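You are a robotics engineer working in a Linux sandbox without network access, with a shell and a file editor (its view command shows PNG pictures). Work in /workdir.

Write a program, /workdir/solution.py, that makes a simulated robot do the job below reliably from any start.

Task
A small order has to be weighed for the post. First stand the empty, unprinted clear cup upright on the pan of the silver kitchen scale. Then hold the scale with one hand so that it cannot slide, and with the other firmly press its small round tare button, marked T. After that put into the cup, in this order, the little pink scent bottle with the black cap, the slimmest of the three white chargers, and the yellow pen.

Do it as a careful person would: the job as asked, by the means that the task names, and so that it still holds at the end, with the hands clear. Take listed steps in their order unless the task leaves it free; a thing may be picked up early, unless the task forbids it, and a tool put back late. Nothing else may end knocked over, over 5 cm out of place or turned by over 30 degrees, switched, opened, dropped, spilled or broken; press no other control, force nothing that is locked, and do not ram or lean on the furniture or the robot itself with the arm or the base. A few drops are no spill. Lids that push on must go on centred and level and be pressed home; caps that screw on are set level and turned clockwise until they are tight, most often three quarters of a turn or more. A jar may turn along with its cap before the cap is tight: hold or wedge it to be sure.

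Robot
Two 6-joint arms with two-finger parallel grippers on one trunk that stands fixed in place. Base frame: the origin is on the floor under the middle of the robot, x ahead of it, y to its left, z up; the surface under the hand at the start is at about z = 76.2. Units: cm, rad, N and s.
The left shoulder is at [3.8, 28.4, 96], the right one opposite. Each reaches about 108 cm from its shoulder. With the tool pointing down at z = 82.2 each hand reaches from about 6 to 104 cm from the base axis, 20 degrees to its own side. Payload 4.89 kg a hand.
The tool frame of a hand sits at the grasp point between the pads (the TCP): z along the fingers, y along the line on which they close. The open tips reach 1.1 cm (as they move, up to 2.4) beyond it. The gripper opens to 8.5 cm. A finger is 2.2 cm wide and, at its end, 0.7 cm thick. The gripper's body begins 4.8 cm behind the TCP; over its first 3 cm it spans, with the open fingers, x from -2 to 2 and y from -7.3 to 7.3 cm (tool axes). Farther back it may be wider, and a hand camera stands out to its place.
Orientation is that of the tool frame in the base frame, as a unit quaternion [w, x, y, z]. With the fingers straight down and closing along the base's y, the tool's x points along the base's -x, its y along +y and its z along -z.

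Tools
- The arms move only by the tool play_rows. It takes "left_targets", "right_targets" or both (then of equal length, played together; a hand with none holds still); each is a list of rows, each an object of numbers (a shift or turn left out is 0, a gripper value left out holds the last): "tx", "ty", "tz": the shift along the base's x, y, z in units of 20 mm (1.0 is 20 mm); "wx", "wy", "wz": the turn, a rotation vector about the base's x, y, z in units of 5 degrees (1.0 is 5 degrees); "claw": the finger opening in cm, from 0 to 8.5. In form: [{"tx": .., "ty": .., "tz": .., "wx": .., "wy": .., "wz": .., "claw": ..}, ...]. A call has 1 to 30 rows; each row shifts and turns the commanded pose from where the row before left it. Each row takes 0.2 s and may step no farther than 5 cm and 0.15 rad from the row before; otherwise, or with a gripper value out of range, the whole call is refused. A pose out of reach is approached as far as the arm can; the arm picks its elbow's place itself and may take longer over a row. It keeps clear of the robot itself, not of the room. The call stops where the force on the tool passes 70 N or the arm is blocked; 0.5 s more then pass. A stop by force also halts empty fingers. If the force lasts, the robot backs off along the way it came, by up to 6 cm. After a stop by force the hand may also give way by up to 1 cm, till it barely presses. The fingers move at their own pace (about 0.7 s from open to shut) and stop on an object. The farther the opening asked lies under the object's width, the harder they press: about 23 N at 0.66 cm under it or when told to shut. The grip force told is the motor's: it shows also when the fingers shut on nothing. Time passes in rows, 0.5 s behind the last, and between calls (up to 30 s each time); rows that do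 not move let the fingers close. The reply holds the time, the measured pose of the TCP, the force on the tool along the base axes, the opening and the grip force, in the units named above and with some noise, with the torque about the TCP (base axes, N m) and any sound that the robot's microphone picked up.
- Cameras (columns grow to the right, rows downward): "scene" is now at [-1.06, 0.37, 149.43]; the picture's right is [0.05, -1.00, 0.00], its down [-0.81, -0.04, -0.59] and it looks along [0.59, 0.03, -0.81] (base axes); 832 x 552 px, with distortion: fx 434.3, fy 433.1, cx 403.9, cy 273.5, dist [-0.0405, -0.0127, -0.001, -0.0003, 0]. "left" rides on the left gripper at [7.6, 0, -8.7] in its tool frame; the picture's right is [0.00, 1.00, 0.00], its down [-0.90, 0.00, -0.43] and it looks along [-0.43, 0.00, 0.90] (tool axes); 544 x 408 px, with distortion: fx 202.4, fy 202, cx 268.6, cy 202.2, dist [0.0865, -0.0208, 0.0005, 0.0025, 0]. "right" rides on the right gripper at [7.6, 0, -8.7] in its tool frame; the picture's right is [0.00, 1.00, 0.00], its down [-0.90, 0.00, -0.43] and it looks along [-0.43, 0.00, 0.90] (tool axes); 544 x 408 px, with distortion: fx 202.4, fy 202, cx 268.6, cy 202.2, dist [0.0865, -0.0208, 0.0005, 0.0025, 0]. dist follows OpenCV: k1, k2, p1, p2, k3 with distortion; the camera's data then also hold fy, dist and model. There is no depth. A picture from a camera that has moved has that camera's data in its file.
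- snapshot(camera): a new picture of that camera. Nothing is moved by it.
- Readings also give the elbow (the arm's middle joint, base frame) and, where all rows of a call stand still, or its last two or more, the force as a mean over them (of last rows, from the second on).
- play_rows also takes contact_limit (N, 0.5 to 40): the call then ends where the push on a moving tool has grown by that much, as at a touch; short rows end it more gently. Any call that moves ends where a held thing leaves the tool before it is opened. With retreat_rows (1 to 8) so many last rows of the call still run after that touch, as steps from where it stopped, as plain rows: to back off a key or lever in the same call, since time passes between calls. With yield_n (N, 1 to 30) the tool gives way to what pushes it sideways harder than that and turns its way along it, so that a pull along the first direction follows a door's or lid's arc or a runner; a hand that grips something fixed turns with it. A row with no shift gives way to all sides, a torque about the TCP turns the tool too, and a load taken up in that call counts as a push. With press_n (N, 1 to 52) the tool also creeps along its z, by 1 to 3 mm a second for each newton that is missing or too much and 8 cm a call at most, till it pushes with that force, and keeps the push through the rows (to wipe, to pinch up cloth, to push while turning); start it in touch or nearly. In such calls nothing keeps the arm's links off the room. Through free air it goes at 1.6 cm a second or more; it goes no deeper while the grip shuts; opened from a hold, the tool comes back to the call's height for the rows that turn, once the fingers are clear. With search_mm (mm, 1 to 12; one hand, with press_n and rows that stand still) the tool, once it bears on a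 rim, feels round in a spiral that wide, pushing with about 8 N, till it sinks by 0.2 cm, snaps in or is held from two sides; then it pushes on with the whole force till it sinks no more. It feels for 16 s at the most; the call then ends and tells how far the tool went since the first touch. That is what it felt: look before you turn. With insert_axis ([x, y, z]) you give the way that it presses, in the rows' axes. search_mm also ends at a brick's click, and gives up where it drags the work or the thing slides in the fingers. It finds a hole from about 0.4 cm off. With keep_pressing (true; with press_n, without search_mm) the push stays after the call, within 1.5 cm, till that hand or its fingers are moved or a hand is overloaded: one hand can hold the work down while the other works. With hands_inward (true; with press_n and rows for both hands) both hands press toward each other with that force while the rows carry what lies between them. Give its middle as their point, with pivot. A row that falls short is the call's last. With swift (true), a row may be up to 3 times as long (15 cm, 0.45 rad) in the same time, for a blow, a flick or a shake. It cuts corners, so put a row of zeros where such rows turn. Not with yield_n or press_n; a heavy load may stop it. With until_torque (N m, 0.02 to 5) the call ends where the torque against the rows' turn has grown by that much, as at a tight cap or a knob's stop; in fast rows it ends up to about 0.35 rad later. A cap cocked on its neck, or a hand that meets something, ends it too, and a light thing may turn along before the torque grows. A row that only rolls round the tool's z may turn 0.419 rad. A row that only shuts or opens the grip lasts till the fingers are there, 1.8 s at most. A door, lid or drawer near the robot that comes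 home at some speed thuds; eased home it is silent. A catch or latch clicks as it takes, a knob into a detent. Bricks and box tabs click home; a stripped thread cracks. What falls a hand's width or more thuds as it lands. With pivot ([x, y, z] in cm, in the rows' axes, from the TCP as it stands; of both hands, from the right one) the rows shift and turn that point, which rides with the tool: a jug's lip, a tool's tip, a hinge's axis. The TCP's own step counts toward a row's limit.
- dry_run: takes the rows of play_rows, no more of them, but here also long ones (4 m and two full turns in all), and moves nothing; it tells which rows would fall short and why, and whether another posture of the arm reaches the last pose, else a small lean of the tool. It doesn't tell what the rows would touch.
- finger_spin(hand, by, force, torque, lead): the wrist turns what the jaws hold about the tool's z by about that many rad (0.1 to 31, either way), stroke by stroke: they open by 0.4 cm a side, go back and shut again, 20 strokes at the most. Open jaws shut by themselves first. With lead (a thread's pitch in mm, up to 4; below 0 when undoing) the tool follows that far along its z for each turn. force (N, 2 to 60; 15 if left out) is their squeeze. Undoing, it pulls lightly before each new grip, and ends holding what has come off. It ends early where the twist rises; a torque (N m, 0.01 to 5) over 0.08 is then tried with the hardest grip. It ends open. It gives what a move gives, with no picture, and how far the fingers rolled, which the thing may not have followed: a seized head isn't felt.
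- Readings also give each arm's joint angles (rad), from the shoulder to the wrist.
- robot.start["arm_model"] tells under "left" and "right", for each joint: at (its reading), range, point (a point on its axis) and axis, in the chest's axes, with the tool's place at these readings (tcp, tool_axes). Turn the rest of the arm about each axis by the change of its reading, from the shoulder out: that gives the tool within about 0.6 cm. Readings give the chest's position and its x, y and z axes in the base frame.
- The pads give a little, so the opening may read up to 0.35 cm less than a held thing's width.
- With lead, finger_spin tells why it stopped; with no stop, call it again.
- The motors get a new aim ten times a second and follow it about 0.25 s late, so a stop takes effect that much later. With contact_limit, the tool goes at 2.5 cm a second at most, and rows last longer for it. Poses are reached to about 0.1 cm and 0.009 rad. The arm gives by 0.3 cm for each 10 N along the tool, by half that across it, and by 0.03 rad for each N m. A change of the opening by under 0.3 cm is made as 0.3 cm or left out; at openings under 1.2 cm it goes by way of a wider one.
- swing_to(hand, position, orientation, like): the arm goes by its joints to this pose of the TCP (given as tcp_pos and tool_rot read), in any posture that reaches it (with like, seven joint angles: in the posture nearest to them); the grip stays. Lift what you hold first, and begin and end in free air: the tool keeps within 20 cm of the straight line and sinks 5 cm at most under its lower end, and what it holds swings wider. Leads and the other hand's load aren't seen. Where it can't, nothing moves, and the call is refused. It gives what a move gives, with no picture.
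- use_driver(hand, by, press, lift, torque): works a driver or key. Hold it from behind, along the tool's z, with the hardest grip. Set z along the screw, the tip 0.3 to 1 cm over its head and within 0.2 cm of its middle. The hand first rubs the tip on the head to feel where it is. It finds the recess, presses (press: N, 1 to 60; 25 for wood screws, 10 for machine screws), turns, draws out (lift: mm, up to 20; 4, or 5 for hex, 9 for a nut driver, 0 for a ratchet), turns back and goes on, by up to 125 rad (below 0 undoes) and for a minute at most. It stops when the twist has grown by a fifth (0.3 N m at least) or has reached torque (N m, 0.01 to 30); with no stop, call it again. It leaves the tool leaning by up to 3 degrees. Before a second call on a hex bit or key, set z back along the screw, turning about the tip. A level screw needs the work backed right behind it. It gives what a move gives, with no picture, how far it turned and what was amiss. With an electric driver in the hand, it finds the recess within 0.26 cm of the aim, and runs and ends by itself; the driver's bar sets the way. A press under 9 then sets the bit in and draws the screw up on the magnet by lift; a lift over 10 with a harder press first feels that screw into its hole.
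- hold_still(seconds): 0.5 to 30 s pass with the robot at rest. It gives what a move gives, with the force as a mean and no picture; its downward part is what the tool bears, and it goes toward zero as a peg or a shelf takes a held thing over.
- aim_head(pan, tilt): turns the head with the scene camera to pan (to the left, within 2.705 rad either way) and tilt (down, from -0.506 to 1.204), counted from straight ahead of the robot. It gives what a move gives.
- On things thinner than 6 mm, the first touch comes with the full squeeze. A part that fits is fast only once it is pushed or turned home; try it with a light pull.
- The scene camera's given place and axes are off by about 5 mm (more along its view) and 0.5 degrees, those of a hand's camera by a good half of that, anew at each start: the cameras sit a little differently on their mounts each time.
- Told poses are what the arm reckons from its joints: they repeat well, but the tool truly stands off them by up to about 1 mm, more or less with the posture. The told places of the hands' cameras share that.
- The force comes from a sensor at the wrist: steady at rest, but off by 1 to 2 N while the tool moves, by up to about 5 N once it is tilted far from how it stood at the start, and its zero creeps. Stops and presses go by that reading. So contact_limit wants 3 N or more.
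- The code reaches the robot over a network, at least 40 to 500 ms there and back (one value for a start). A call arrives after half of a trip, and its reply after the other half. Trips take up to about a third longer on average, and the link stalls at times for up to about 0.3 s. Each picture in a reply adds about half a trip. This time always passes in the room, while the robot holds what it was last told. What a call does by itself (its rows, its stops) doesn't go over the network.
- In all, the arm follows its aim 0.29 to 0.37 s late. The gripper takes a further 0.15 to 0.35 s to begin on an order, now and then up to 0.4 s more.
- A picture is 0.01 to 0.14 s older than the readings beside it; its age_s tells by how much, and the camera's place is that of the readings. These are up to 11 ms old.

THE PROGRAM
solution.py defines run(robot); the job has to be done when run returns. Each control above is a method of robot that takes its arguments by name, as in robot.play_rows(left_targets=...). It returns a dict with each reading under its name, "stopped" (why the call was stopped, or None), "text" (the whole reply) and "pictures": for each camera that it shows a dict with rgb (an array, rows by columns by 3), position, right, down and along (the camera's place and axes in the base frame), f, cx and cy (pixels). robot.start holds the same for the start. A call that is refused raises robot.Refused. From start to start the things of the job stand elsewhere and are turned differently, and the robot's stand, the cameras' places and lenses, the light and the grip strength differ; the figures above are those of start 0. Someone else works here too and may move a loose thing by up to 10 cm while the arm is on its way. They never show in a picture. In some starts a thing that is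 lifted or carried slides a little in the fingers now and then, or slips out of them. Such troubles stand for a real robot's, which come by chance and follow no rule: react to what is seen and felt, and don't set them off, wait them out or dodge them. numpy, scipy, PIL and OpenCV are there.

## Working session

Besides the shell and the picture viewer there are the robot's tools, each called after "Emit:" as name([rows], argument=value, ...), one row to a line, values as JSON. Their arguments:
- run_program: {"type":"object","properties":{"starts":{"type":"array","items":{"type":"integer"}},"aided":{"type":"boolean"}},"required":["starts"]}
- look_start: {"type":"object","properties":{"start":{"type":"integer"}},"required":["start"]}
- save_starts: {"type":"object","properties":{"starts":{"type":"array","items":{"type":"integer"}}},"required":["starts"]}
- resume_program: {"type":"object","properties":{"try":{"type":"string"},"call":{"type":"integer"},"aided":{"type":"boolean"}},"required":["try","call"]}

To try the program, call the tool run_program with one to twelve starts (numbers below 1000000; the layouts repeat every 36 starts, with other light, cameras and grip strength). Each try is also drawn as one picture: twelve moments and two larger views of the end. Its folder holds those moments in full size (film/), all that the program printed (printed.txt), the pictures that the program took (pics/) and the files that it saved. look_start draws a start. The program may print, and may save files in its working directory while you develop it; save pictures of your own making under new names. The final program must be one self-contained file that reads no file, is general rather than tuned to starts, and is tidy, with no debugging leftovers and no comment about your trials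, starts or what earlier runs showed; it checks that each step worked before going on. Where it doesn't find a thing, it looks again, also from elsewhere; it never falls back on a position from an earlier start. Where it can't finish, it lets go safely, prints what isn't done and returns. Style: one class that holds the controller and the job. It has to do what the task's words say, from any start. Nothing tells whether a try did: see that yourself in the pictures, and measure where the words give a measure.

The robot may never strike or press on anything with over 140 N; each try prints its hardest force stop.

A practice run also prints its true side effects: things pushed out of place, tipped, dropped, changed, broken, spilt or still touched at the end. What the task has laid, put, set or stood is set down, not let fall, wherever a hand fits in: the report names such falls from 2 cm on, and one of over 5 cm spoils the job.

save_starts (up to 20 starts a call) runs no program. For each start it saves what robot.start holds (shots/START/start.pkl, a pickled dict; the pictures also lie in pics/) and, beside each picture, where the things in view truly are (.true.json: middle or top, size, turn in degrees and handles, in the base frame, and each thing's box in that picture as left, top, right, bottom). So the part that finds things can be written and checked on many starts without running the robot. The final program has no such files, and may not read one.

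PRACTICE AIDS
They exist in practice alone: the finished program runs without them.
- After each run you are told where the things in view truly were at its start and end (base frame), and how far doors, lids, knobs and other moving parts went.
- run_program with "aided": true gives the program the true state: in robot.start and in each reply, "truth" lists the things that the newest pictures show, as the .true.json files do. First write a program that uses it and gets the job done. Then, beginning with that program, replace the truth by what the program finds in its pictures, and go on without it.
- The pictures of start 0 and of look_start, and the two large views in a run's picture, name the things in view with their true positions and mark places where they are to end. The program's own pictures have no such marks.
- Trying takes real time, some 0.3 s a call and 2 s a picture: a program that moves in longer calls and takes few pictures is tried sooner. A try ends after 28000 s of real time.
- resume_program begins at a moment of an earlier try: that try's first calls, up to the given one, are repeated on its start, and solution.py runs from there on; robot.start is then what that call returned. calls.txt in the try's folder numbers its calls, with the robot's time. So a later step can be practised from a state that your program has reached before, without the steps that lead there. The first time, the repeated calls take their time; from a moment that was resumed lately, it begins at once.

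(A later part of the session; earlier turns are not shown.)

```bash
cd /workdir && sed -n 1,420p job.py
```

```text
"""Weigh a small order: stand the clear cup on the scale, tare the scale, then fill the cup.

Lengths are in cm and places in the robot's base frame; headings and tilts are in degrees.
A pose is a position and a matrix whose columns are the axes of the thing or tool.
A ball is a row (x, y, z, radius); hands, arms and held things are modelled by balls.
"""
import itertools
from contextlib import suppress
from functools import partial
from types import SimpleNamespace as Record

import cv2
import numpy as np
from scipy import ndimage
from scipy.optimize import least_squares, minimize
from scipy.spatial import cKDTree
from scipy.spatial.distance import cdist
from scipy.spatial.transform import Rotation

UP = np.array([0.0, 0.0, 1.0])
SIDE = {"left": 1, "right": -1}
OTHER = {"left": "right", "right": "left"}
HAND_CAMERA = np.array([7.6, 0.0, -8.7])
WIDE_OPEN = 8.5
TABLE = 76.2
CRUISE = 105.0
TRUNK_EDGE = (16.5, 80.0)  # x and z of the front edge of the plate that the trunk stands on
WORK_AREA = np.array([[14.0, -80.0], [112.0, 80.0]])
TRIES = 6

CUP, SCALE = "clear cup", "scale"
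BOTTLE, CHARGER, PEN = "pink scent bottle", "slim white charger", "yellow pen"
ORDER = (BOTTLE, CHARGER, PEN)

# The cup: its height, the thickness of its floor, and its radii.
CUP_HEIGHT, CUP_FLOOR = 13.35, 0.4
CUP_RIM, CUP_MOUTH, CUP_FOOT = 5.3, 5.0, 3.1

# The scale: places on it, from the middle of its top.
SCALE_TOP = TABLE + 1.8
SCALE_HALF = (8.5, 11.0)
PAN, DISPLAY, BUTTON, CORNER = (0, 1.8, 0), (0, -8.7, 0), (5.4, -8.7, 0.3), (-6.3, -8.7, 0)

# Things as rounded prisms along their own z:
# (half width, half depth, corner radius, bottom, top, shift along y, colour, weight).
PARTS = {
    SCALE: [(*SCALE_HALF, 2.0, -0.3, 0.0, 0, "grey", 1.0)],
    BOTTLE: [(1.25, 1.25, 1.25, -3.0, 3.0, 0, "pink", 1.0), (1.2, 1.2, 1.2, 3.0, 5.2, 0, "dark", 0.5)],
    CHARGER: [(1.0, 1.3, 0.45, -2.15, 2.15, 0, "white", 1.0),
              (0.3, 0.06, 0.03, 2.3, 3.8, -0.63, "white", 0.15),
              (0.3, 0.06, 0.03, 2.3, 3.8, 0.63, "white", 0.15)],
    PEN: [(0.56, 0.56, 0.56, -2.35, 2.35, 0, "yellow", 1.0), (0.5, 0.5, 0.5, -6.0, -2.35, 0, "white", 0.35)],
}
ITEMS = {
    BOTTLE: Record(colour="pink", radius=1.25, ends=(-3.0, 5.2), insets=(1.2, 2.6, 4.0)),
    CHARGER: Record(colour="white", radius=1.3, ends=(-2.2, 3.8)),
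    PEN: Record(colour="yellow", radius=0.55, ends=(-13.15, 2.35), insets=(2.4, 4.5, 7.0)),
}
# The step in a colour map that counts as half an edge.
SOFTNESS = {"pink": 0.8, "yellow": 0.8, "white": 0.15, "dark": 0.4, "grey": 0.6}
# Scores that are believed at once, and scores that are believed if nothing better turns up.
SURE = {CUP: 0.33, SCALE: 0.62, BOTTLE: 0.55, CHARGER: 0.68, PEN: 0.66}
FAIR = {CUP: 0.26, SCALE: 0.55, BOTTLE: 0.36, CHARGER: 0.48, PEN: 0.5}
# Scores from which a single view is believed when it shows a thing in a new place.
MOVED = {CUP: 0.38, SCALE: 0.52}


class Weighing:
    """Controls both arms and their cameras, and does the job."""

    def __init__(self, robot):
        self.robot = robot
        self.state = robot.start
        self.mount = {camera: np.zeros(6) for camera in robot.start["pictures"]}  # each camera's shift and turn
        self.gain = {}  # each camera's white balance
        self.album = []  # the hands' views of the whole table
        self.scene = None  # the head's view of the whole table
        self.clouds = []  # surface points, from each close look
        self.known = {}  # the pose in which each thing was last seen
        self.trail = {name: [] for name in SURE}  # where each thing left the fingers, and where it was taken
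        self.dead_ends = []  # poses that a hand did not get to
        self.failed_grasps = []
        self.spots_in_cup = []  # where items were let down
        self.untared = None  # the display before taring
        self.reading = None  # the display after the last finished step
        self.load = None  # what a hand holds
        self.troubles = (RuntimeError, LookupError, ValueError, robot.Refused)

    # ---------------------------------------------------------------- geometry

    @staticmethod
    def unit(vectors):
        return vectors / np.maximum(np.linalg.norm(vectors, axis=-1, keepdims=True), 1e-9)

    @staticmethod
    def turn(axis, degrees=np.degrees(1)):
        """Rotation about a unit axis, or by a rotation vector if no angle is given."""
        return Rotation.from_rotvec(np.radians(degrees) * np.asarray(axis, float)).as_matrix()

    @staticmethod
    def level(heading):
        angle = np.radians(heading)
        return np.stack([np.cos(angle), np.sin(angle), np.zeros_like(angle)], -1)

    @staticmethod
    def bearing(vector):
        return np.degrees(np.arctan2(vector[1], vector[0]))

    @staticmethod
    def facing(heading, tilt=0):
        """Tool axes with the fingers down, tilted forward along the heading."""
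        return Rotation.from_euler("ZY", [heading, -tilt], degrees=True).as_matrix() * [-1, 1, -1]

    @staticmethod
    def apart(first, second):
        return np.linalg.norm(np.asarray(first)[..., :2] - np.asarray(second)[..., :2], axis=-1)

    @staticmethod
    def placed(balls, position, axes):
        return np.c_[balls[:, :3] @ axes.T + position, balls[:, 3]]

    @staticmethod
    def grid(low, high, step, heights):
        spans = np.arange(low[0], high[0], step), np.arange(low[1], high[1], step), heights
        return np.stack(np.meshgrid(*spans, indexing="ij"), -1).astype(np.float32)

    @staticmethod
    def disc(size):
        return cv2.getStructuringElement(cv2.MORPH_ELLIPSE, (int(size) | 1,) * 2)

    @staticmethod
    def climb(score, steps, effort):
        """The best score near zero, and the arguments that give it."""
        simplex = np.vstack([np.zeros(len(steps)), np.diag(steps)])
        options = {"initial_simplex": simplex, "maxfev": effort, "xatol": 0.008, "fatol": 0.002}
        result = minimize(lambda x: -score(x), simplex[0], method="Nelder-Mead", options=options)
        return -result.fun, result.x

    def frame(self, z_axis, y_axis):
        y_axis = self.unit(y_axis - (y_axis @ z_axis) * z_axis)
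        return np.c_[np.cross(y_axis, z_axis), y_axis, z_axis]

    def on_scale(self, place):
        return self.known[SCALE].centre + self.known[SCALE].axes @ place

    def over_scale(self, points):
        return (abs((points - self.known[SCALE].centre) @ self.known[SCALE].axes)[..., :2] < SCALE_HALF).all(-1)

    # ---------------------------------------------------------------- the robot's body

    def pose(self, hand):
        w, x, y, z = self.state[hand + "_tool_rot"]
        return np.array(self.state[hand + "_tcp_pos"], float), Rotation.from_quat([x, y, z, w]).as_matrix()

    @staticmethod
    def shoulder(hand):
        return np.array([6.0, 42.0 * SIDE[hand], 96.0])

    def arm(self, hand, position, axes):
        """The posture in which an arm holds a tool pose, and whether it can."""
        shoulder, upper, fore = self.shoulder(hand), 42.5, 39.2
        wrist = position - 24.2 * axes[:, 2]
        sweep = np.radians(self.bearing(wrist - shoulder))
        sweep += SIDE[hand] * np.arcsin(13.4 / max(13.4, self.apart(wrist, shoulder)))
        outward = self.level(np.degrees(sweep))
        link = self.unit(np.cross(axes[:, 2], np.cross(UP, outward)))
        bend = wrist - 10 * link
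        twist = np.arctan2(-link @ axes[:, 1], -link @ axes[:, 0])
        out, up = (bend - shoulder) @ outward, (bend - shoulder)[2]
        span = np.hypot(out, up)
        rise = np.arctan2(up, out) + np.arccos(np.clip((upper**2 + span**2 - fore**2) / (2 * upper * span), -1, 1))
        elbow = shoulder + upper * (np.cos(rise) * outward + np.sin(rise) * UP)
        joints = [elbow, shoulder + out * outward + up * UP, bend, wrist]
        clear_of_upper_arms = all(self.apart(point, (-8, 43 * SIDE[hand])) > 33
                                  and self.apart(point, (6, -32 * SIDE[hand])) > 20 for point in (position, wrist))
        fits = 16 < span < 80.3 and abs(twist) < 2.85 and clear_of_upper_arms
        return Record(fits=fits, sweep=sweep, twist=twist, joints=joints)

    @staticmethod
    def tip(opening):
        """How far the finger tips reach beyond the TCP."""
        return 2.4 - 0.014 * opening**2

    def hand_balls(self, opening):
        tip, half = self.tip(opening), opening / 2
        balls = [(0, 0, z, 4) for z in (-11, -14, -17, -20)] + [(5, 0, -11, 2)]
        for side in (-1, 1):
            balls += [(x, side * (half + 0.35), tip - 0.35, 0.35) for x in (-0.75, 0, 0.75)]
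            balls += [(x, side * (half + 0.65), tip - back, 0.6) for x in (-0.5, 0.5) for back in (1.2, 2.2, 3.2)]
            for x in (-1, 1):
                knuckle = (0.6 * x, side * (5 + 0.15 * opening), -6.2 - 0.3 * opening, 1.15)
                balls += list(np.linspace((0.1 * x, side * (half + 1.9), tip - 5.1, 1.15), knuckle, 4))
            balls += [(0, 2.5 * side, -7, 2), (-3.6, 1.5 * side, -10, 2), (8.1, side, -9.8, 2)]
        return np.array(balls)

    def limb_balls(self, hand, position, axes):
        """The shut hand with its wrist and forearm."""
        joints = self.arm(hand, position, axes).joints
        links = np.vstack([np.linspace(*ends, count) for *ends, count in zip(joints, joints[1:], (8, 3, 3))])
        return np.vstack([self.placed(self.hand_balls(0), position, axes), np.c_[links, np.full(len(links), 6.0)]])

    def hand_for(self, *places):
        return min(SIDE, key=lambda hand: sum(self.apart(place, self.shoulder(hand))**3 for place in places))

    # ---------------------------------------------------------------- motion

    def path(self, hand, start, goal, step):
        """Poses along a straight line. The tool leans over directly, and spins the way round that the wrist allows."""
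        leans, headings, turns = [], [], []
        for position, axes in (start, goal):
            leans.append(np.arccos(min(1, -axes[2, 2])) * self.unit(np.cross(axes[:, 2], UP)))
            headings.append(self.bearing(self.turn(-leans[-1]) @ -axes[:, 0]))
            arm = self.arm(hand, position, axes)
            turns.append(np.degrees(arm.sweep + arm.twist))
        headings[1] += 360 * round((turns[1] - turns[0] - headings[1] + headings[0]) / 360)
        angle = np.hypot(np.radians(headings[1] - headings[0]), np.linalg.norm(leans[1] - leans[0]))
        count = int(np.ceil(max(1, np.linalg.norm(goal[0] - start[0]) / step, angle / 0.12))) + 1
        stages = (np.linspace(*ends, count) for ends in ((start[0], goal[0]), leans, headings))
        return [(position, self.turn(lean) @ self.facing(heading)) for position, lean, heading in zip(*stages)]

    @staticmethod
    def rows(poses):
        rows = []
        for before, after in zip(poses, poses[1:]):
            spin = Rotation.from_matrix(after[1] @ before[1].T).as_rotvec(degrees=True)
            values = np.r_[(after[0] - before[0]) / 2, spin / 5].tolist()
            rows.append(dict(zip(("tx", "ty", "tz", "wx", "wy", "wz"), values)))
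        return rows

    def can_go(self, legs, claw):
        """Whether the hands can take these legs (hand, position, axes) in turn, by the robot's own reckoning."""
        if any(hand == failed and np.linalg.norm(position - place) < 5 and np.linalg.norm(axes - turn) < 0.4
               for hand, position, axes in legs for failed, place, turn in self.dead_ends):
            return False
        now, targets = {hand: self.pose(hand) for hand in SIDE}, {hand: [] for hand, _, _ in legs}
        for hand, *goal in legs:
            start, *poses = self.path(hand, now[hand], goal, 4.0)
            rows, now[hand] = self.rows([start] + poses[::-8][::-1]), goal
            for mover in targets:
                targets[mover] += [dict(row if mover == hand else {}, claw=float(claw)) for row in rows]
        reply = self.robot.dry_run(**{hand + "_targets": rows for hand, rows in targets.items()})
        return "fall short" not in reply["text"]

    def first_feasible(self, options):
        """The cheapest option whose legs the hands can take; the dearer ones are sampled ever more thinly."""
        options = sorted(options, key=lambda option: option.cost)
        for rank in np.unique(np.geomspace(1, len(options), 30).round().astype(int)) if options else ():
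            if self.can_go(options[rank - 1].legs, options[rank - 1].claw):
                return options[rank - 1]
        raise RuntimeError("the arms cannot reach the place")

    def play(self, hand, rows, **options):
        """Play rows and tell whether they were stopped; raises if the load has left the fingers."""
        for first in range(0, len(rows), 30):
            self.state = self.robot.play_rows(**{hand + "_targets": rows[first:first + 30]}, **options)
            if self.state["stopped"]:
                break
        load = self.load
        if load and load.hand == hand and (self.state[hand + "_opening"] < 0.3 * load.width
                                           or "held thing left" in str(self.state["stopped"])):
            self.unload()
            raise RuntimeError(f"the {load.name} slipped out of the fingers")
        return bool(self.state["stopped"])

    def drive(self, hand, position, axes=None, claw=None, step=4.0, **options):
        """Go straight for a pose; gives the distance that is left."""
        start = self.pose(hand)
        rows = self.rows(self.path(hand, start, (position, start[1] if axes is None else axes), step))
        if claw is not None:
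            rows[0]["claw"] = float(claw)
        self.play(hand, rows, **options)
        return np.linalg.norm(self.pose(hand)[0] - position)

    def move(self, hand, position, axes=None, claw=None, step=4.0):
        if self.drive(hand, position, axes, claw, step) > 1.5:
            self.dead_ends.append((hand, position, self.pose(hand)[1] if axes is None else axes))
            raise RuntimeError(f"the {hand} hand did not get where it was sent")

    def feel(self, hand, position, step=0.6, force=4):
        """Creep toward a position until something is touched; gives the distance that is left."""
        return self.drive(hand, position, step=step, contact_limit=force)

    def rise(self, hand, height):
        """Go up to a height, or as near to it as the arm reaches; at full stretch it draws in a little."""
        position, axes = self.pose(hand)
        inward = self.unit((self.shoulder(hand) - position) * [1, 1, 0])
        tops = [np.r_[position[:2], height] + pull * inward for pull in range(4)]
        top = next((top for top in tops if self.arm(hand, top, axes).fits), tops[0])
        if position[2] < height - 0.5 and self.drive(hand, top, step=3.0) > 6:
            raise RuntimeError(f"the {hand} hand cannot rise")

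    def travel(self, hand, position, axes, claw):
        """Go to a pose from above, over everything on the table."""
        self.rise(hand, CRUISE)
        self.move(hand, np.r_[position[:2], max(CRUISE, position[2])], axes, claw)
        if position[2] < CRUISE:
            self.move(hand, position, axes, step=3.0)

    def parking(self, hand):
        return np.array([48.0, 52.0 * SIDE[hand], 112.0]), self.facing(0)

    def park(self, *hands):
        for hand in hands:
            if np.linalg.norm(self.pose(hand)[0] - self.parking(hand)[0]) > 1:
                self.travel(hand, *self.parking(hand), WIDE_OPEN)

    def grip(self, hand, opening):
        self.play(hand, [{"claw": float(opening)}, {}, {}])
        return self.state[hand + "_opening"]

    # ---------------------------------------------------------------- cameras

    def develop(self, camera, picture):
        """A view: the picture without distortion, the part of it that is usable, and its place."""
        lens = np.array([[picture["f"], 0, picture["cx"]], [0, picture["fy"], picture["cy"]], [0, 0, 1]])
        height, width = picture["rgb"].shape[:2]
        u, v = cv2.initUndistortRectifyMap(lens, np.array(picture["dist"]), None, lens, (width, height), cv2.CV_32FC1)
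        usable = (u > 0) & (u < width - 1) & (v > 0) & (v < height - 1)
        if camera in SIDE:
            between_fingers = (v < 335) & (abs(u - picture["cx"]) < 8 * self.state[camera + "_opening"] - 3)
            usable &= (v < 226) | between_fingers
        rgb = cv2.remap(np.asarray(picture["rgb"], np.uint8), u, v, cv2.INTER_CUBIC, borderMode=cv2.BORDER_REPLICATE)
        told = np.array(picture["position"], float), np.array([picture[key] for key in ("right", "down", "along")])
        view = Record(camera=camera, rgb=rgb, usable=usable.astype(np.float32), lens=lens, told=told, maps={})
        return self.remount(view, self.mount[camera])

    def remount(self, view, mount):
        view.eye = view.told[0] + mount[:3] @ view.told[1]
        view.axes = self.turn(mount[3:]) @ view.told[1]
        return view

    def look(self, camera):
        return self.develop(camera, self.robot.snapshot(camera=camera)["pictures"][camera])

    @staticmethod
    def project(view, points):
        image = (points - view.eye) @ (view.lens @ view.axes).T
        return (image[..., :2] / np.maximum(image[..., 2:], 1e-3)).astype(np.float32)

    def rays(self, view, pixels):
        return self.unit(np.c_[pixels, np.ones(len(pixels))] @ np.linalg.inv(view.lens).T @ view.axes)

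    @staticmethod
    def sample(image, pixels):
        table = np.asarray(pixels, np.float32).reshape(len(pixels), -1, 2)
        return cv2.remap(image, table, None, cv2.INTER_LINEAR).reshape(pixels.shape[:-1])

    def calibrate(self, camera, views):
        """Find how a hand's camera really sits on its mount, from features that its views share."""
        sift = cv2.SIFT_create(1500, contrastThreshold=0.02)
        features = []
        for view in views:
            grey = (255 * (cv2.cvtColor(view.rgb, cv2.COLOR_RGB2GRAY) / 255)**0.7).astype(np.uint8)
            keys, marks = sift.detectAndCompute(grey, cv2.erode(view.usable.astype(np.uint8), np.ones((9, 9))))
            if len(keys) > 1:
                features.append((view, np.array([key.pt for key in keys]) - 0.25, marks))
        pairs = []
        for (one, pixels, marks), (two, others, other_marks) in itertools.combinations(features, 2):
            found = [best for best, second in cv2.BFMatcher().knnMatch(marks, other_marks, k=2)
                     if best.distance < 0.75 * second.distance]
            pairs.append((one, pixels[[m.queryIdx for m in found]], two, others[[m.trainIdx for m in found]]))

        def misses(mount):
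            for view in views:
                self.remount(view, mount)
            return np.concatenate([
                200 * (self.unit(np.cross(two.eye - one.eye, self.rays(one, pixels))) * self.rays(two, others)).sum(1)
                for one, pixels, two, others in pairs])

        mount, spread = self.mount[camera], np.repeat([0.3, 0.005], 3)
        for gate in (6, 1.5):
            good = abs(misses(mount)) < gate
            mount = least_squares(lambda x: np.r_[misses(x)[good], 0.4 * x / spread], mount,
                                  loss="soft_l1", f_scale=0.4, x_scale=spread).x
        self.mount[camera] = mount
        for view in views:
            self.remount(view, mount)

    def balance(self, camera, views):
        """Take a camera's colour cast and brightness from the wooden table top."""
        pixels = np.vstack([cv2.blur(view.rgb, (3, 3))[view.usable > 0][::7] for view in views]) + 4.0
        pixels = pixels[pixels.max(1) > 50]
        tints, wood = np.log(pixels[:, ::2] / pixels[:, 1:2]), np.array([0.65, -0.35])
        for _ in range(8):
            near = np.linalg.norm(tints - wood, axis=1) < 0.2
            wood = tints[near].mean(0)
        self.gain[camera] = np.exp([0.62 - wood[0], 0, -0.32 - wood[1]]) / np.median(pixels[near, 1])

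    def colour(self, view, name):
        """A map of how much each pixel has a colour."""
        if name not in view.maps:
            smooth = cv2.GaussianBlur(view.rgb.astype(np.float32), (0, 0), 0.5) + 4
            red, green, blue = channels = np.moveaxis(smooth * self.gain[view.camera].astype(np.float32), 2, 0)
            warm, cool, creamy = np.log(red / green), np.log(blue / green), np.maximum(green - blue, 0.01)

            def near(value, middle, spread):
                return 1 / (1 + ((value - middle) / spread)**4)

            view.maps[name] = {
                "pink": lambda: near(warm, 0.37, 0.15) * near(cool, 0.16, 0.13) * np.clip(4 * green - 1.2, 0, 1),
                "yellow": lambda: (np.clip(creamy / green / 0.75, 0, 1) * near((red - green) / creamy, 0.18, 0.22)
                                   * np.clip((green - 0.7) / 1.7, 0, 1)),
                "white": lambda: np.clip(np.log(2 * channels.min(0)) / 2.1, 0, 1.2),
                "dark": lambda: np.clip(np.log(1.9 / channels.max(0)) / 1.1, 0, 1),
                "grey": lambda: (np.clip((0.45 - (red - blue) / (red + blue)) / 0.35, 0, 1)
                                 * np.clip((0.42 - warm) / 0.3, 0, 1)),
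                "wood": lambda: near(warm, 0.62, 0.25) * near(cool, -0.32, 0.25),
                "light": lambda: np.log(2 * blue) / 2.1,
            }[name]()
        return view.maps[name]

    def overview(self):
        self.park(*SIDE)
        view = self.look("scene")
        self.balance("scene", [view])
        return view

    def survey(self):
        """Look the table over with both hands' cameras, and calibrate them on the way."""
        self.album = []
```

```bash
cd /workdir && sed -n 420,880p job.py
```

```text
        self.album = []
        for hand, side in SIDE.items():
            self.park(OTHER[hand])
            views = []
            for x, y, z, heading, tilt in ((54, 28, 110, 0, 10), (62, 8, 108, 55, 12), (76, 14, 113, 35, 28),
                                           (74, 28, 112, 0, 25), (68, 42, 110, -50, 15), (66, 28, 106, -105, 0)):
                self.travel(hand, np.array([x, y * side, z], float), self.facing(heading * side, tilt), WIDE_OPEN)
                views.append(self.look(hand))
            self.calibrate(hand, views)
            self.balance(hand, views)
            self.album += views
        self.scene = self.overview()

    def look_round(self, hand, place, aside=0, height=CRUISE):
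        """Three views of a place from close together, which also give the heights around it."""
        self.park(OTHER[hand])
        far = self.apart(place, self.shoulder(hand))
        # Tall things stand at the back, so far places are looked at from the middle of the table only.
        if far > 100 or (far > 80 and aside < 0):
            return []
        heading = self.bearing(place - self.shoulder(hand)) + SIDE[hand] * aside
        for tilt, ahead in itertools.product(np.arange(np.clip(0.6 * (far - 45), 0, 30), 56, 5), (0, 4, 8, 12)):
            axes = self.facing(heading, tilt)
            sight, eye = self.unit(axes @ [-0.2, 0, 1]), axes @ HAND_CAMERA
            middle = place + sight * (height + eye[2] - place[2]) / sight[2] - eye + [ahead, 0, 0]
            inward = -SIDE[hand] * axes[:, 1]
            shifts = 5 * inward, -inward, 2 * inward - 5 * self.level(heading)
            legs = [(hand, middle + shift, axes) for shift in shifts]
            if all(self.arm(*leg).fits for leg in legs) and self.can_go(legs, WIDE_OPEN):
                break
        else:
            return []
        stations = [station for _, station, _ in legs]
        if self.apart(self.pose(hand)[0], middle) > 8:
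            self.travel(hand, stations[0], axes, WIDE_OPEN)
        else:
            self.rise(hand, height)
            self.move(hand, stations[0], axes, WIDE_OPEN)
        views = [self.look(hand)]
        for station in stations[1:]:
            self.move(hand, station, axes)
            views.append(self.look(hand))
        self.clouds.append(self.stereo(views))
        return views

    def sweep(self, views):
        """Points on the surfaces that the first view shares with the other two, by a sweep of level planes."""
        def detail(view):
            light = np.log(cv2.GaussianBlur(view.rgb.astype(np.float32), (0, 0), 0.7) + 25)
            return (light - cv2.GaussianBlur(light, (0, 0), 3)) * view.usable[..., None]

        def plane(view, z):
            camera = view.lens @ view.axes
            return np.c_[camera[:, :2], camera @ (z * UP - view.eye)]

        def product(one, two):
            return cv2.blur(cv2.transform(one * two, np.ones((1, 3))), (7, 7))

        first, (base, *others) = views[0], map(detail, views)
        heights, energy = np.arange(TABLE - 1.2, min(CRUISE - 3, first.eye[2] - 7), 0.4), product(base, base)
        agreement = np.empty((len(heights), *energy.shape), np.float16)
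        for index, z in enumerate(heights):
            warped = [cv2.warpPerspective(other, plane(first, z) @ np.linalg.inv(plane(view, z)), energy.shape[::-1])
                      for view, other in zip(views[1:], others)]
            one, two = (2 * product(base, other) / (energy + product(other, other) + 2e-4) for other in warped)
            agreement[index] = 0.5 * np.minimum(one, two) + 0.25 * (one + two)
        layer, best = agreement.argmax(0), agreement.max(0)
        for index, scores in enumerate(agreement):
            scores[abs(layer - index) < 5] = -1
        good = (best > 0.7) & (best - agreement.max(0) > 0.12) & ((base**2).sum(2) > 0.4 * energy)
        good &= cv2.erode(first.usable, np.ones((7, 7))) > 0
        rays = self.rays(first, np.argwhere(good)[:, ::-1])
        return first.eye + rays * ((heights[layer[good]] - first.eye[2]) / rays[:, 2])[:, None]

    def stereo(self, views):
        """The surface points on which the sweeps from all three views agree."""
        clouds = [self.sweep(views[i:] + views[:i]) for i in range(3)]
        points = np.vstack(clouds)
        for cloud in clouds:
            points = points[cKDTree(cloud).query(points, 5, distance_upper_bound=0.6)[0][:, -1] < 0.6]
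        return points

    # ---------------------------------------------------------------- matching shapes to views

    def shape(self, name, girth=1.0):
        """The corner points, colour and weight of each part of a thing."""
        rim = self.level(np.arange(11.25, 360, 22.5))
        parts = []
        for width, depth, corner, bottom, top, shift, colour, weight in PARTS[name]:
            section = girth * (np.sign(rim) * [width - corner, depth - corner, 0] + corner * rim) + [0, shift, 0]
            parts.append((np.vstack([section + bottom * UP, section + top * UP]), colour, weight))
        return parts

    def probe(self, view, shape, centre, axes, slack):
        """All round the outline of each part of a thing: how sharply its colour ends there, how strong
        the colour is inside, whether the picture holds the place, and whether no other part hides it."""
        outlines = []
        for points, colour, _ in shape:
            points = points @ axes.T + centre
            hull = cv2.convexHull(self.project(view, points))[:, 0]
            edges = np.concatenate([hull[1:], hull[:1]]) - hull
            lengths = np.hypot(*edges.T) + 1e-6
            outlines.append((np.linalg.norm(points.mean(0) - view.eye), hull, edges, lengths,
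                             edges[:, ::-1] * [1, -1] / lengths[:, None], colour))
        results = []
        for far, hull, edges, lengths, normals, colour in outlines:
            ends = np.cumsum(lengths)
            along = (np.arange(48) + 0.5) / 48 * ends[-1]
            edge = np.searchsorted(ends, along)
            points = hull[edge] + edges[edge] * (1 - (ends[edge] - along) / lengths[edge])[:, None]
            thickness, gap = (hull * normals).sum(1) @ lengths / 2 / ends[-1], max(1.1, slack * view.lens[0, 0] / far)
            pixels = points + np.array([-min(gap, thickness), gap, -thickness])[:, None, None] * normals[edge]
            bare = np.ones(48, bool)
            for near, cover, _, _, outward, other_colour in outlines:
                if near < far and other_colour != colour:
                    bare &= (pixels[0] @ outward.T - (cover * outward).sum(1)).max(1) > 0
            inside, outside, core = self.sample(self.colour(view, colour), pixels)
            step = (1 + SOFTNESS[colour]) * (inside - outside) / (abs(inside - outside) + SOFTNESS[colour])
            results.append((step, np.minimum(core / 0.85, 1), self.sample(view.usable, pixels[1:2])[0] > 0.5, bare))
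        return np.swapaxes(results, 0, 1)

    def match(self, views, shape, centre, axes, slack=0.0):
        """A smooth score, up to about 1, for how well a thing in a pose lies on what the views show."""
        step, core, usable, bare = np.stack([self.probe(view, shape, centre, axes, slack) for view in views], 1)
        weights = np.array([[weight] for _, _, weight in shape])
        shown = weights * usable * bare
        quality = (shown * (0.7 * step + 0.3 * core)).sum() / (shown.sum() + 0.3 * 48 * weights.sum())
        return quality * (1 + 0.3 / len(views))

    def verdict(self, views, shape, centre, axes, slack=0.0):
        """A strict score from the three best views: the body has to be of one colour and bounded on all sides,
        and the lesser parts (cap, prongs, barrel) have to stand out as well."""
        scores = []
        for view in views:
            step, core, usable, bare = self.probe(view, shape, centre, axes, slack)
            step, core, count = step * usable * bare, core * usable * bare, bare.sum(1) + 1
            weakest = ndimage.uniform_filter1d(step[0] + 1 - bare[0], 7, mode="wrap").min()
            scores.append(step[0].sum() * core[0].sum() / count[0]**2 * np.interp(weakest, (0, 0.5), (0.7, 1))
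                          * np.interp(abs(step[1:].sum()) / count[1:].sum(), (0.05, 0.35), (0.6, 1)))
        return np.mean(sorted(scores)[-3:])

    def fit(self, name, views, centre, axes, slacks, girth=1.0):
        """The pose near a given one in which a thing matches the views best."""
        shape = self.shape(name, girth)
        free = np.diag([1, 1, 0, 0, 0, 0.1] if name == SCALE else [1, 1, 1, 0.5, 0.5, 0.5 * (name == CHARGER)])
        free = free[free.any(1)]

        def shifted(change):
            return centre + (change @ free)[:3], axes @ self.turn((change @ free)[3:])

        def merit(change):
            pose = shifted(change)
            tilt = np.arccos(min(1, abs(pose[1][2]).max())) if name == CHARGER else 0
            return self.match(views, shape, *pose, slack) - 0.12 * min(tilt, 0.4)

        for slack in slacks:
            best, change = self.climb(merit, np.full(len(free), 0.15 + slack), 45 * len(free))
            centre, axes = shifted(change)
        score = best if name == SCALE else self.verdict(views, shape, centre, axes, 0.2)
        return Record(score=score, merit=best, centre=centre, axes=axes, views=views)

    def rim_match(self, views, centres):
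        """How much of a thin, even ring like the cup's rim is seen round each centre."""
        total = seen = 0
        for view in views:
            ring = self.project(view, centres[:, None] + CUP_RIM * self.level(np.arange(0, 360, 7.5)))
            normals = self.unit((np.roll(ring, 1, 1) - np.roll(ring, -1, 1))[..., ::-1] * [1, -1])
            gap = np.maximum(2.2, 0.45 * view.lens[0, 0] / ((centres - view.eye) @ view.axes[2]))[:, None, None]
            bands = [self.sample(self.colour(view, "light"), ring + side * gap * normals) for side in (-1, 0, 1)]
            ridge = np.maximum(abs(bands[1] - (bands[0] + bands[2]) / 2) - 0.3 * abs(bands[0] - bands[2]), 0)
            rough = sum(abs(np.roll(band, 1, 1) - np.roll(band, -1, 1)) for band in bands)
            shown = self.sample(view.usable, ring)
            total += (ridge / (ridge + 0.02 + 0.5 * rough) * np.clip(5 * bands[1] - 1.2, 0, 1) * shown).sum(1)
            seen += shown.sum(1)
        return total / np.maximum(seen, 28 * min(len(views), 3))

    def button_match(self, views, centre, axes):
        """How clearly a dark disc is seen where a scale in this pose has its button."""
        middles = self.grid((-0.6, -0.6), (0.7, 0.7), 0.3, [0]).reshape(-1, 1, 3) + centre + axes @ BUTTON
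        contrasts = []
        for view in views:
            inner, outer = (self.project(view, middles + r * self.level(np.arange(0, 360, 30))) for r in (0.65, 1.3))
            step = self.sample(self.colour(view, "light"), outer) - self.sample(self.colour(view, "light"), inner)
            contrasts.append(np.percentile(step * self.sample(view.usable, outer), 25, axis=1).max())
        return max(contrasts)

    # ---------------------------------------------------------------- finding things

    @staticmethod
    def peaks(scores, count, radii):
        """Indices of the highest scores, no two within the radii of each other."""
        for _ in range(count):
            index = np.unravel_index(scores.argmax(), scores.shape)
            yield index
            scores[tuple(slice(max(0, i - radius), i + radius + 1) for i, radius in zip(index, radii))] = -np.inf

    def detect_cups(self, views, low, high, heights=(TABLE + CUP_HEIGHT, SCALE_TOP + CUP_HEIGHT)):
        """Upright cups, given by the middles of their rims."""
        centres = self.grid(low, high, 0.3, heights)
        chunks = np.array_split(centres.reshape(-1, 3), centres.size // 12000 + 1)
        scores = np.concatenate([self.rim_match(views, chunk) for chunk in chunks]).reshape(centres.shape[:3])
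        free = np.eye(3)[:3 if len(views) > 1 else 2]
        for index in self.peaks(scores, 3, (12, 12, 1)):
            score, shift = self.climb(lambda x: self.rim_match(views, (centres[index] + x @ free)[None])[0],
                                      np.full(len(free), 0.15), 80)
            yield Record(score=score, centre=centres[index] + shift @ free, axes=np.eye(3))

    def detect_scales(self, views, low, high):
        centres = self.grid(low - 16, high + 16, 0.5, [SCALE_TOP])[:, :, 0]
        pixels = [(view, self.project(view, centres)) for view in views]
        top = sum(self.sample(self.colour(view, "grey") * view.usable, place) for view, place in pixels)
        top /= sum(self.sample(view.usable, place) for view, place in pixels) + 0.01
        turns = [self.turn(UP, yaw) for yaw in range(0, 180, 6)]
        scores = []
        for axes in turns:
            outside = (abs(self.grid((-16, -16), (16.1, 16.1), 0.5, [0])[:, :, 0] @ axes)[..., :2] - SCALE_HALF).max(-1)
            zones = (0.5, outside < -2), (0.5, abs(outside + 1) <= 1), (-0.7, abs(outside - 1) < 1)
            scores.append(cv2.filter2D(top, -1, sum(weight * zone / zone.sum() for weight, zone in zones)))
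        for yaw, *index in self.peaks(np.array(scores)[:, 32:-32, 32:-32], 3, (len(turns), 10, 10)):
            found = self.fit(SCALE, views, centres[32:, 32:][tuple(index)], turns[yaw], (0.8, 0.25, 0))
            before = self.known[SCALE].axes[:, 0] if SCALE in self.known else np.zeros(3)
            found.axes = max((found.axes, found.axes * [-1, -1, 1]),
                             key=lambda axes: self.button_match(views, found.centre, axes) + 0.05 * axes[:, 0] @ before)
            yield found

    def blobs(self, name, view):
        """A map of the patches that have an item's colour and about its width."""
        size = ITEMS[name].radius * view.lens[0, 0] * -view.axes[2, 2] / (view.eye[2] - TABLE - 4)
        core = cv2.morphologyEx(cv2.blur(self.colour(view, ITEMS[name].colour), (3, 3)), cv2.MORPH_OPEN,
                                self.disc(1.2 * size))
        patches = cv2.morphologyEx(core, cv2.MORPH_TOPHAT, self.disc(4.5 * size))
        return cv2.GaussianBlur(patches * np.clip(core / 0.85, 0, 1)**(3 * (name == CHARGER)), (0, 0), 0.7 * size)

    def guesses(self, name, views, centre, slack):
        """Four distinct ways in which an item may lie or stand at a place; the best comes first."""
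        turns = [self.frame(self.level(yaw), self.level(yaw + 90)) for yaw in range(0, 360, 20)]
        if name == CHARGER:
            turns += [axes @ self.turn(UP, 90) for axes in turns] + [self.turn(UP, yaw) for yaw in range(0, 180, 30)]
        else:
            turns += [self.turn(self.level(yaw), lean) for yaw in range(0, 360, 60) for lean in (17, 50)] + [np.eye(3)]
        shape, chosen = self.shape(name), []
        for axes in sorted(turns, key=lambda axes: -self.match(views, shape, centre, axes, slack)):
            if all(abs(axes[2, 0] - other[2, 0]) > 0.9 or axes[:, 2] @ other[:, 2] < 0.8 for other in chosen):
                chosen.append(axes)
        return chosen[:4]

    def detect_items(self, name, views, low, high):
        centres = self.grid(low, high, 0.6, np.arange(TABLE + 0.5, TABLE + (17 if name == PEN else 9), 0.6))
        total = seen = 0
        for view in views:
            pixels = self.project(view, centres)
            shown = self.sample(view.usable, pixels)
            total, seen = total + np.sqrt(self.sample(self.blobs(name, view), pixels)) * shown, seen + shown
        rough = []
        for index in self.peaks(total / np.maximum(seen + 0.5, 3), 5 + len(views) // 3, (4, 4, 12)):
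            centre = centres[index].astype(float)
            sighted = [view for view in views if self.sample(view.usable, self.project(view, centre[None])) > 0.5]
            sighted = sorted(sighted or views, key=lambda view: np.linalg.norm(view.eye - centre))[:5]
            rough.append(self.fit(name, sighted, centre, self.guesses(name, sighted, centre, 0.5)[0], (0.4, 0)))
        for best in sorted(rough, key=lambda found: -found.score)[:3]:
            if best.score > 0.2:
                fits = [self.fit(name, best.views, best.centre, axes, (0.2, 0))
                        for axes in self.guesses(name, best.views, best.centre, 0.15)]
                best = max([best] + fits, key=lambda found: found.merit + 0.5 * found.score)
            # What a bulkier shape fits as well is one of the other chargers.
            if name == CHARGER and self.fit(name, best.views, best.centre, best.axes, (0.3, 0), 1.3).merit > best.merit:
                best.score *= 0.6
            yield best

    def detect(self, name, views, near=None, reach=14):
        """Likely poses of a thing in the views, near a place or anywhere; the best comes first."""
        low, high = WORK_AREA if near is None else (near[:2] - reach, near[:2] + reach)
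        finder = {CUP: self.detect_cups, SCALE: self.detect_scales}.get(name, partial(self.detect_items, name))
        fits = sorted(finder(views, low, high), key=lambda found: -found.score)
        return [found for rank, found in enumerate(fits)
                if all(self.apart(found.centre, better.centre) > 2 for better in fits[:rank])]

    def places(self, name):
        """Places where a thing may be, the likeliest first; None asks to settle for the best sighting so far."""
        if name in self.known:
            yield self.known[name].centre
        if name in (CUP, SCALE):
            yield from (found.centre for found in self.detect(name, [self.overview()])[:2])
        elif self.trail[name]:
            scene, spots = self.overview(), self.grid(*WORK_AREA, 0.5, [TABLE + 2])[:, :, 0]
            gained = self.sample(self.blobs(name, scene) - self.blobs(name, self.scene), self.project(scene, spots))
            yield from (spots[index] for index in self.peaks(gained, 2, (20, 20)) if gained[index] > 0.08)
        else:
            yield from (found.centre for found in self.detect(name, self.album))
        yield from self.trail[name][:2]
        self.survey()
        yield from (found.centre for found in self.detect(name, self.album))
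        yield None
        yield from self.grid((36, -48), (90, 49), 24, [TABLE + 2]).reshape(-1, 3)
        yield None

    def sight(self, name, place, aside):
        """The best fit for a thing in a close look at a place."""
        hand = self.hand_for(place, *([self.known[CUP].centre] if name in ITEMS else []))
        views = self.look_round(hand, place, aside) or self.look_round(OTHER[hand], place, aside)
        found = self.detect(name, views, place)[0] if views else Record(score=0, centre=place)
        found.views, found.aside = views, aside
        return found

    def seek(self, name):
        """Find a thing with a hand's camera, from several sides and at further places if need be."""
        sightings = []
        for place in self.places(name):
            if place is None:
                found = max(sightings, key=lambda sighting: sighting.score)
                if found.score >= FAIR[name]:
                    found = self.sight(name, found.centre, found.aside)
                if found.score >= FAIR[name]:
                    self.known[name] = found
                    return found
                continue
            for aside in (0, 40, -40):
                found = self.sight(name, place, aside)
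                sightings.append(found)
                if found.score >= SURE[name]:
                    self.known[name] = found
                    return found
                if found.score >= 0.7 * FAIR[name]:
                    place = found.centre
                elif len(sightings) > 3:
                    break
        raise LookupError(f"the {name} is nowhere to be seen")

    def track(self, name, view):
        """Bring the place of the cup or the scale up to date from one view; gives how far it has moved."""
        old = self.known[name]
        if name == CUP:
            fits = list(self.detect_cups([view], old.centre - 12, old.centre + 12, [old.centre[2]]))
        else:
            fits = self.detect(name, [view], old.centre, 12) + [self.fit(name, [view], old.centre, old.axes, (0.25, 0))]

        def turned(fit):
            return np.linalg.norm(fit.axes[:, 0] - old.axes[:, 0])

        def stayed(fit):
            return self.apart(fit.centre, old.centre) < 1

        found = max(fits, key=lambda fit: fit.score + 0.08 * stayed(fit) - 0.2 * turned(fit))
        if found.score < (0.75 * FAIR[name] if stayed(found) else MOVED[name]):
            return np.inf
        self.known[name] = found
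        return self.apart(found.centre, old.centre) + 10 * turned(found)

    # ---------------------------------------------------------------- the scale's display

    def ink(self, view):
        """The text on the display, seen squarely, with 20 pixels to the cm; the first index runs along the text."""
        patch = self.grid((-2.75, -1.0), (2.76, 1.16), 0.05, [0])[:, :, 0] + DISPLAY
        scale = self.fit(SCALE, [view], self.known[SCALE].centre, self.known[SCALE].axes, (0,))
        light = self.sample(self.colour(view, "light"), self.project(view, scale.centre + patch @ scale.axes.T))
        return cv2.morphologyEx(light, cv2.MORPH_BLACKHAT, self.disc(23))

    def read_display(self, views):
        """The clearest pictures of the display's text; where glare washes it out, it is looked at from the side."""
        def contrast(ink):
            return min(half.max() for half in np.array_split(ink, 2))

        inks = [self.ink(view) for view in views]
        for shift in (12, -12):
            if max(map(contrast, inks)) > 0.24:
                break
            beside = self.on_scale(DISPLAY) + shift * views[0].axes[0] * [1, 1, 0]
            inks += [self.ink(view) for view in self.look_round(views[0].camera, beside)]
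        best = max(map(contrast, inks))
        if best < 0.06:
            raise RuntimeError("the display cannot be read")
        return [ink for ink in inks if contrast(ink) > 0.75 * best]

    def shows_zero(self, reading):
        """Whether the text has changed and is as short as "0 g"; the cup alone takes two digits."""
        lengths = [np.ptp(np.nonzero(ink.max(1) > 0.5 * ink.max())[0]) for ink in reading]
        return np.median(lengths) < 20 * 3.4 and self.differ(reading, self.untared)

    @staticmethod
    def mismatch(ink, other):
        """How unlike two texts are in their most unlike character, when laid over each other as well as can be."""
        padded = np.pad(ink, 8, "edge")
        x, y = cv2.minMaxLoc(cv2.matchTemplate(padded, other, cv2.TM_CCOEFF_NORMED))[3]
        new, old = padded[y:y + ink.shape[0], x:x + ink.shape[1]] / ink.max(), other / other.max()
        shared, of_new, of_old = (ndimage.uniform_filter1d(term.sum(1), 20) for term in (new * old, new**2, old**2))
        most = np.sqrt(abs(of_new * of_old))
        return ((most - shared) / (most + 0.2 * of_new.max())).max()

    def differ(self, reading, earlier):
        return min(self.mismatch(*pair) for pair in itertools.product(reading, earlier)) > 0.07

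    def inspect(self):
        """Look at the scale with the cup on it; gives the views."""
        for _ in range(3):
            display = self.on_scale(DISPLAY)
            views = self.look_round(self.hand_for(display), display)
            scales = self.detect(SCALE, views, display, 20) if views else []
            if scales and scales[0].score >= FAIR[SCALE]:
                self.known[SCALE] = scales[0]
                if self.apart(display, self.on_scale(DISPLAY)) < 4:
                    break
            else:
                views = self.seek(SCALE).views
        cup = self.detect(CUP, views, self.on_scale(PAN), 8)[0]
        if cup.score >= FAIR[CUP]:
            self.known[CUP] = cup
        else:
            self.seek(CUP)
        return views

    def cup_is_on_pan(self, tolerance):
        rim = self.known[CUP].centre
        return self.apart(rim, self.on_scale(PAN)) < tolerance and abs(rim[2] - SCALE_TOP - CUP_HEIGHT) < 0.9

    # ---------------------------------------------------------------- room to move

    def item_balls(self, name):
        item = ITEMS[name]
        return np.linspace((0, 0, item.ends[0] + item.radius, item.radius),
                           (0, 0, item.ends[1] - item.radius, item.radius), 14)

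    def height_map(self, name, cell):
        """The heights of everything but the named thing, on a grid over the work area."""
        points = np.vstack([self.clouds[-1]] + [cloud[cloud[:, 2] > TABLE + 9] for cloud in self.clouds[:-1]])
        rim = self.known[CUP].centre
        points = points[self.apart(points, rim) > CUP_RIM + (2.7 if name == CUP else 1.2)]
        if name in ITEMS:
            ends, found = ITEMS[name].ends, self.known[name]
            local = (points - found.centre) @ found.axes - np.mean(ends) * UP
            points = points[(abs(local) - [*PARTS[name][0][:2], np.ptp(ends) / 2]).max(1) > 0.7]
        cells = self.grid(*WORK_AREA, cell, [0])[:, :, 0]
        heights = np.full(cells.shape[:2], TABLE, np.float32)
        heights[self.over_scale(cells)] = SCALE_TOP
        if name != CUP:
            heights[self.apart(cells, rim) < CUP_RIM] = rim[2]
        index = np.clip(np.rint((points[:, :2] - WORK_AREA[0]) / cell), 0, np.array(heights.shape) - 1).astype(int)
        np.maximum.at(heights, tuple(index.T), points[:, 2])
        # Of tall things the cameras see only a part, so these are taken to be wider.
        return np.maximum(heights, cv2.dilate(heights * (heights > TABLE + 19), self.disc(3 / cell)))

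    def clearance(self, name, cell=0.35):
        """A function that gives the room round balls near a thing, negative where they cut into something."""
        heights = self.height_map(name, cell)
        corner = np.maximum((self.known[name].centre[:2] - 22 - WORK_AREA[0]) // cell, 0).astype(int)
        heights = heights[corner[0]:, corner[1]:][:int(44 / cell), :int(44 / cell)]
        free = np.arange(TABLE, CRUISE + 5, cell) > heights[..., None] + 0.01
        field = ndimage.distance_transform_edt(free, cell) - ndimage.distance_transform_edt(~free, cell) * 0.5
        origin = np.r_[WORK_AREA[0] + corner * cell, TABLE]

        def room(balls):
            index = (balls[:, :3] - origin).T / cell
            return ndimage.map_coordinates(field, index, order=1, mode="nearest") - balls[:, 3]

        return room

    def bare_table(self):
        """For each square cm of the work area, how much it looks like bare wood."""
        cells = self.grid(*WORK_AREA, 1.0, [TABLE])[:, :, 0]
        return self.sample(self.colour(self.scene, "wood"), self.project(self.scene, cells))

    def darkness(self, views):
```

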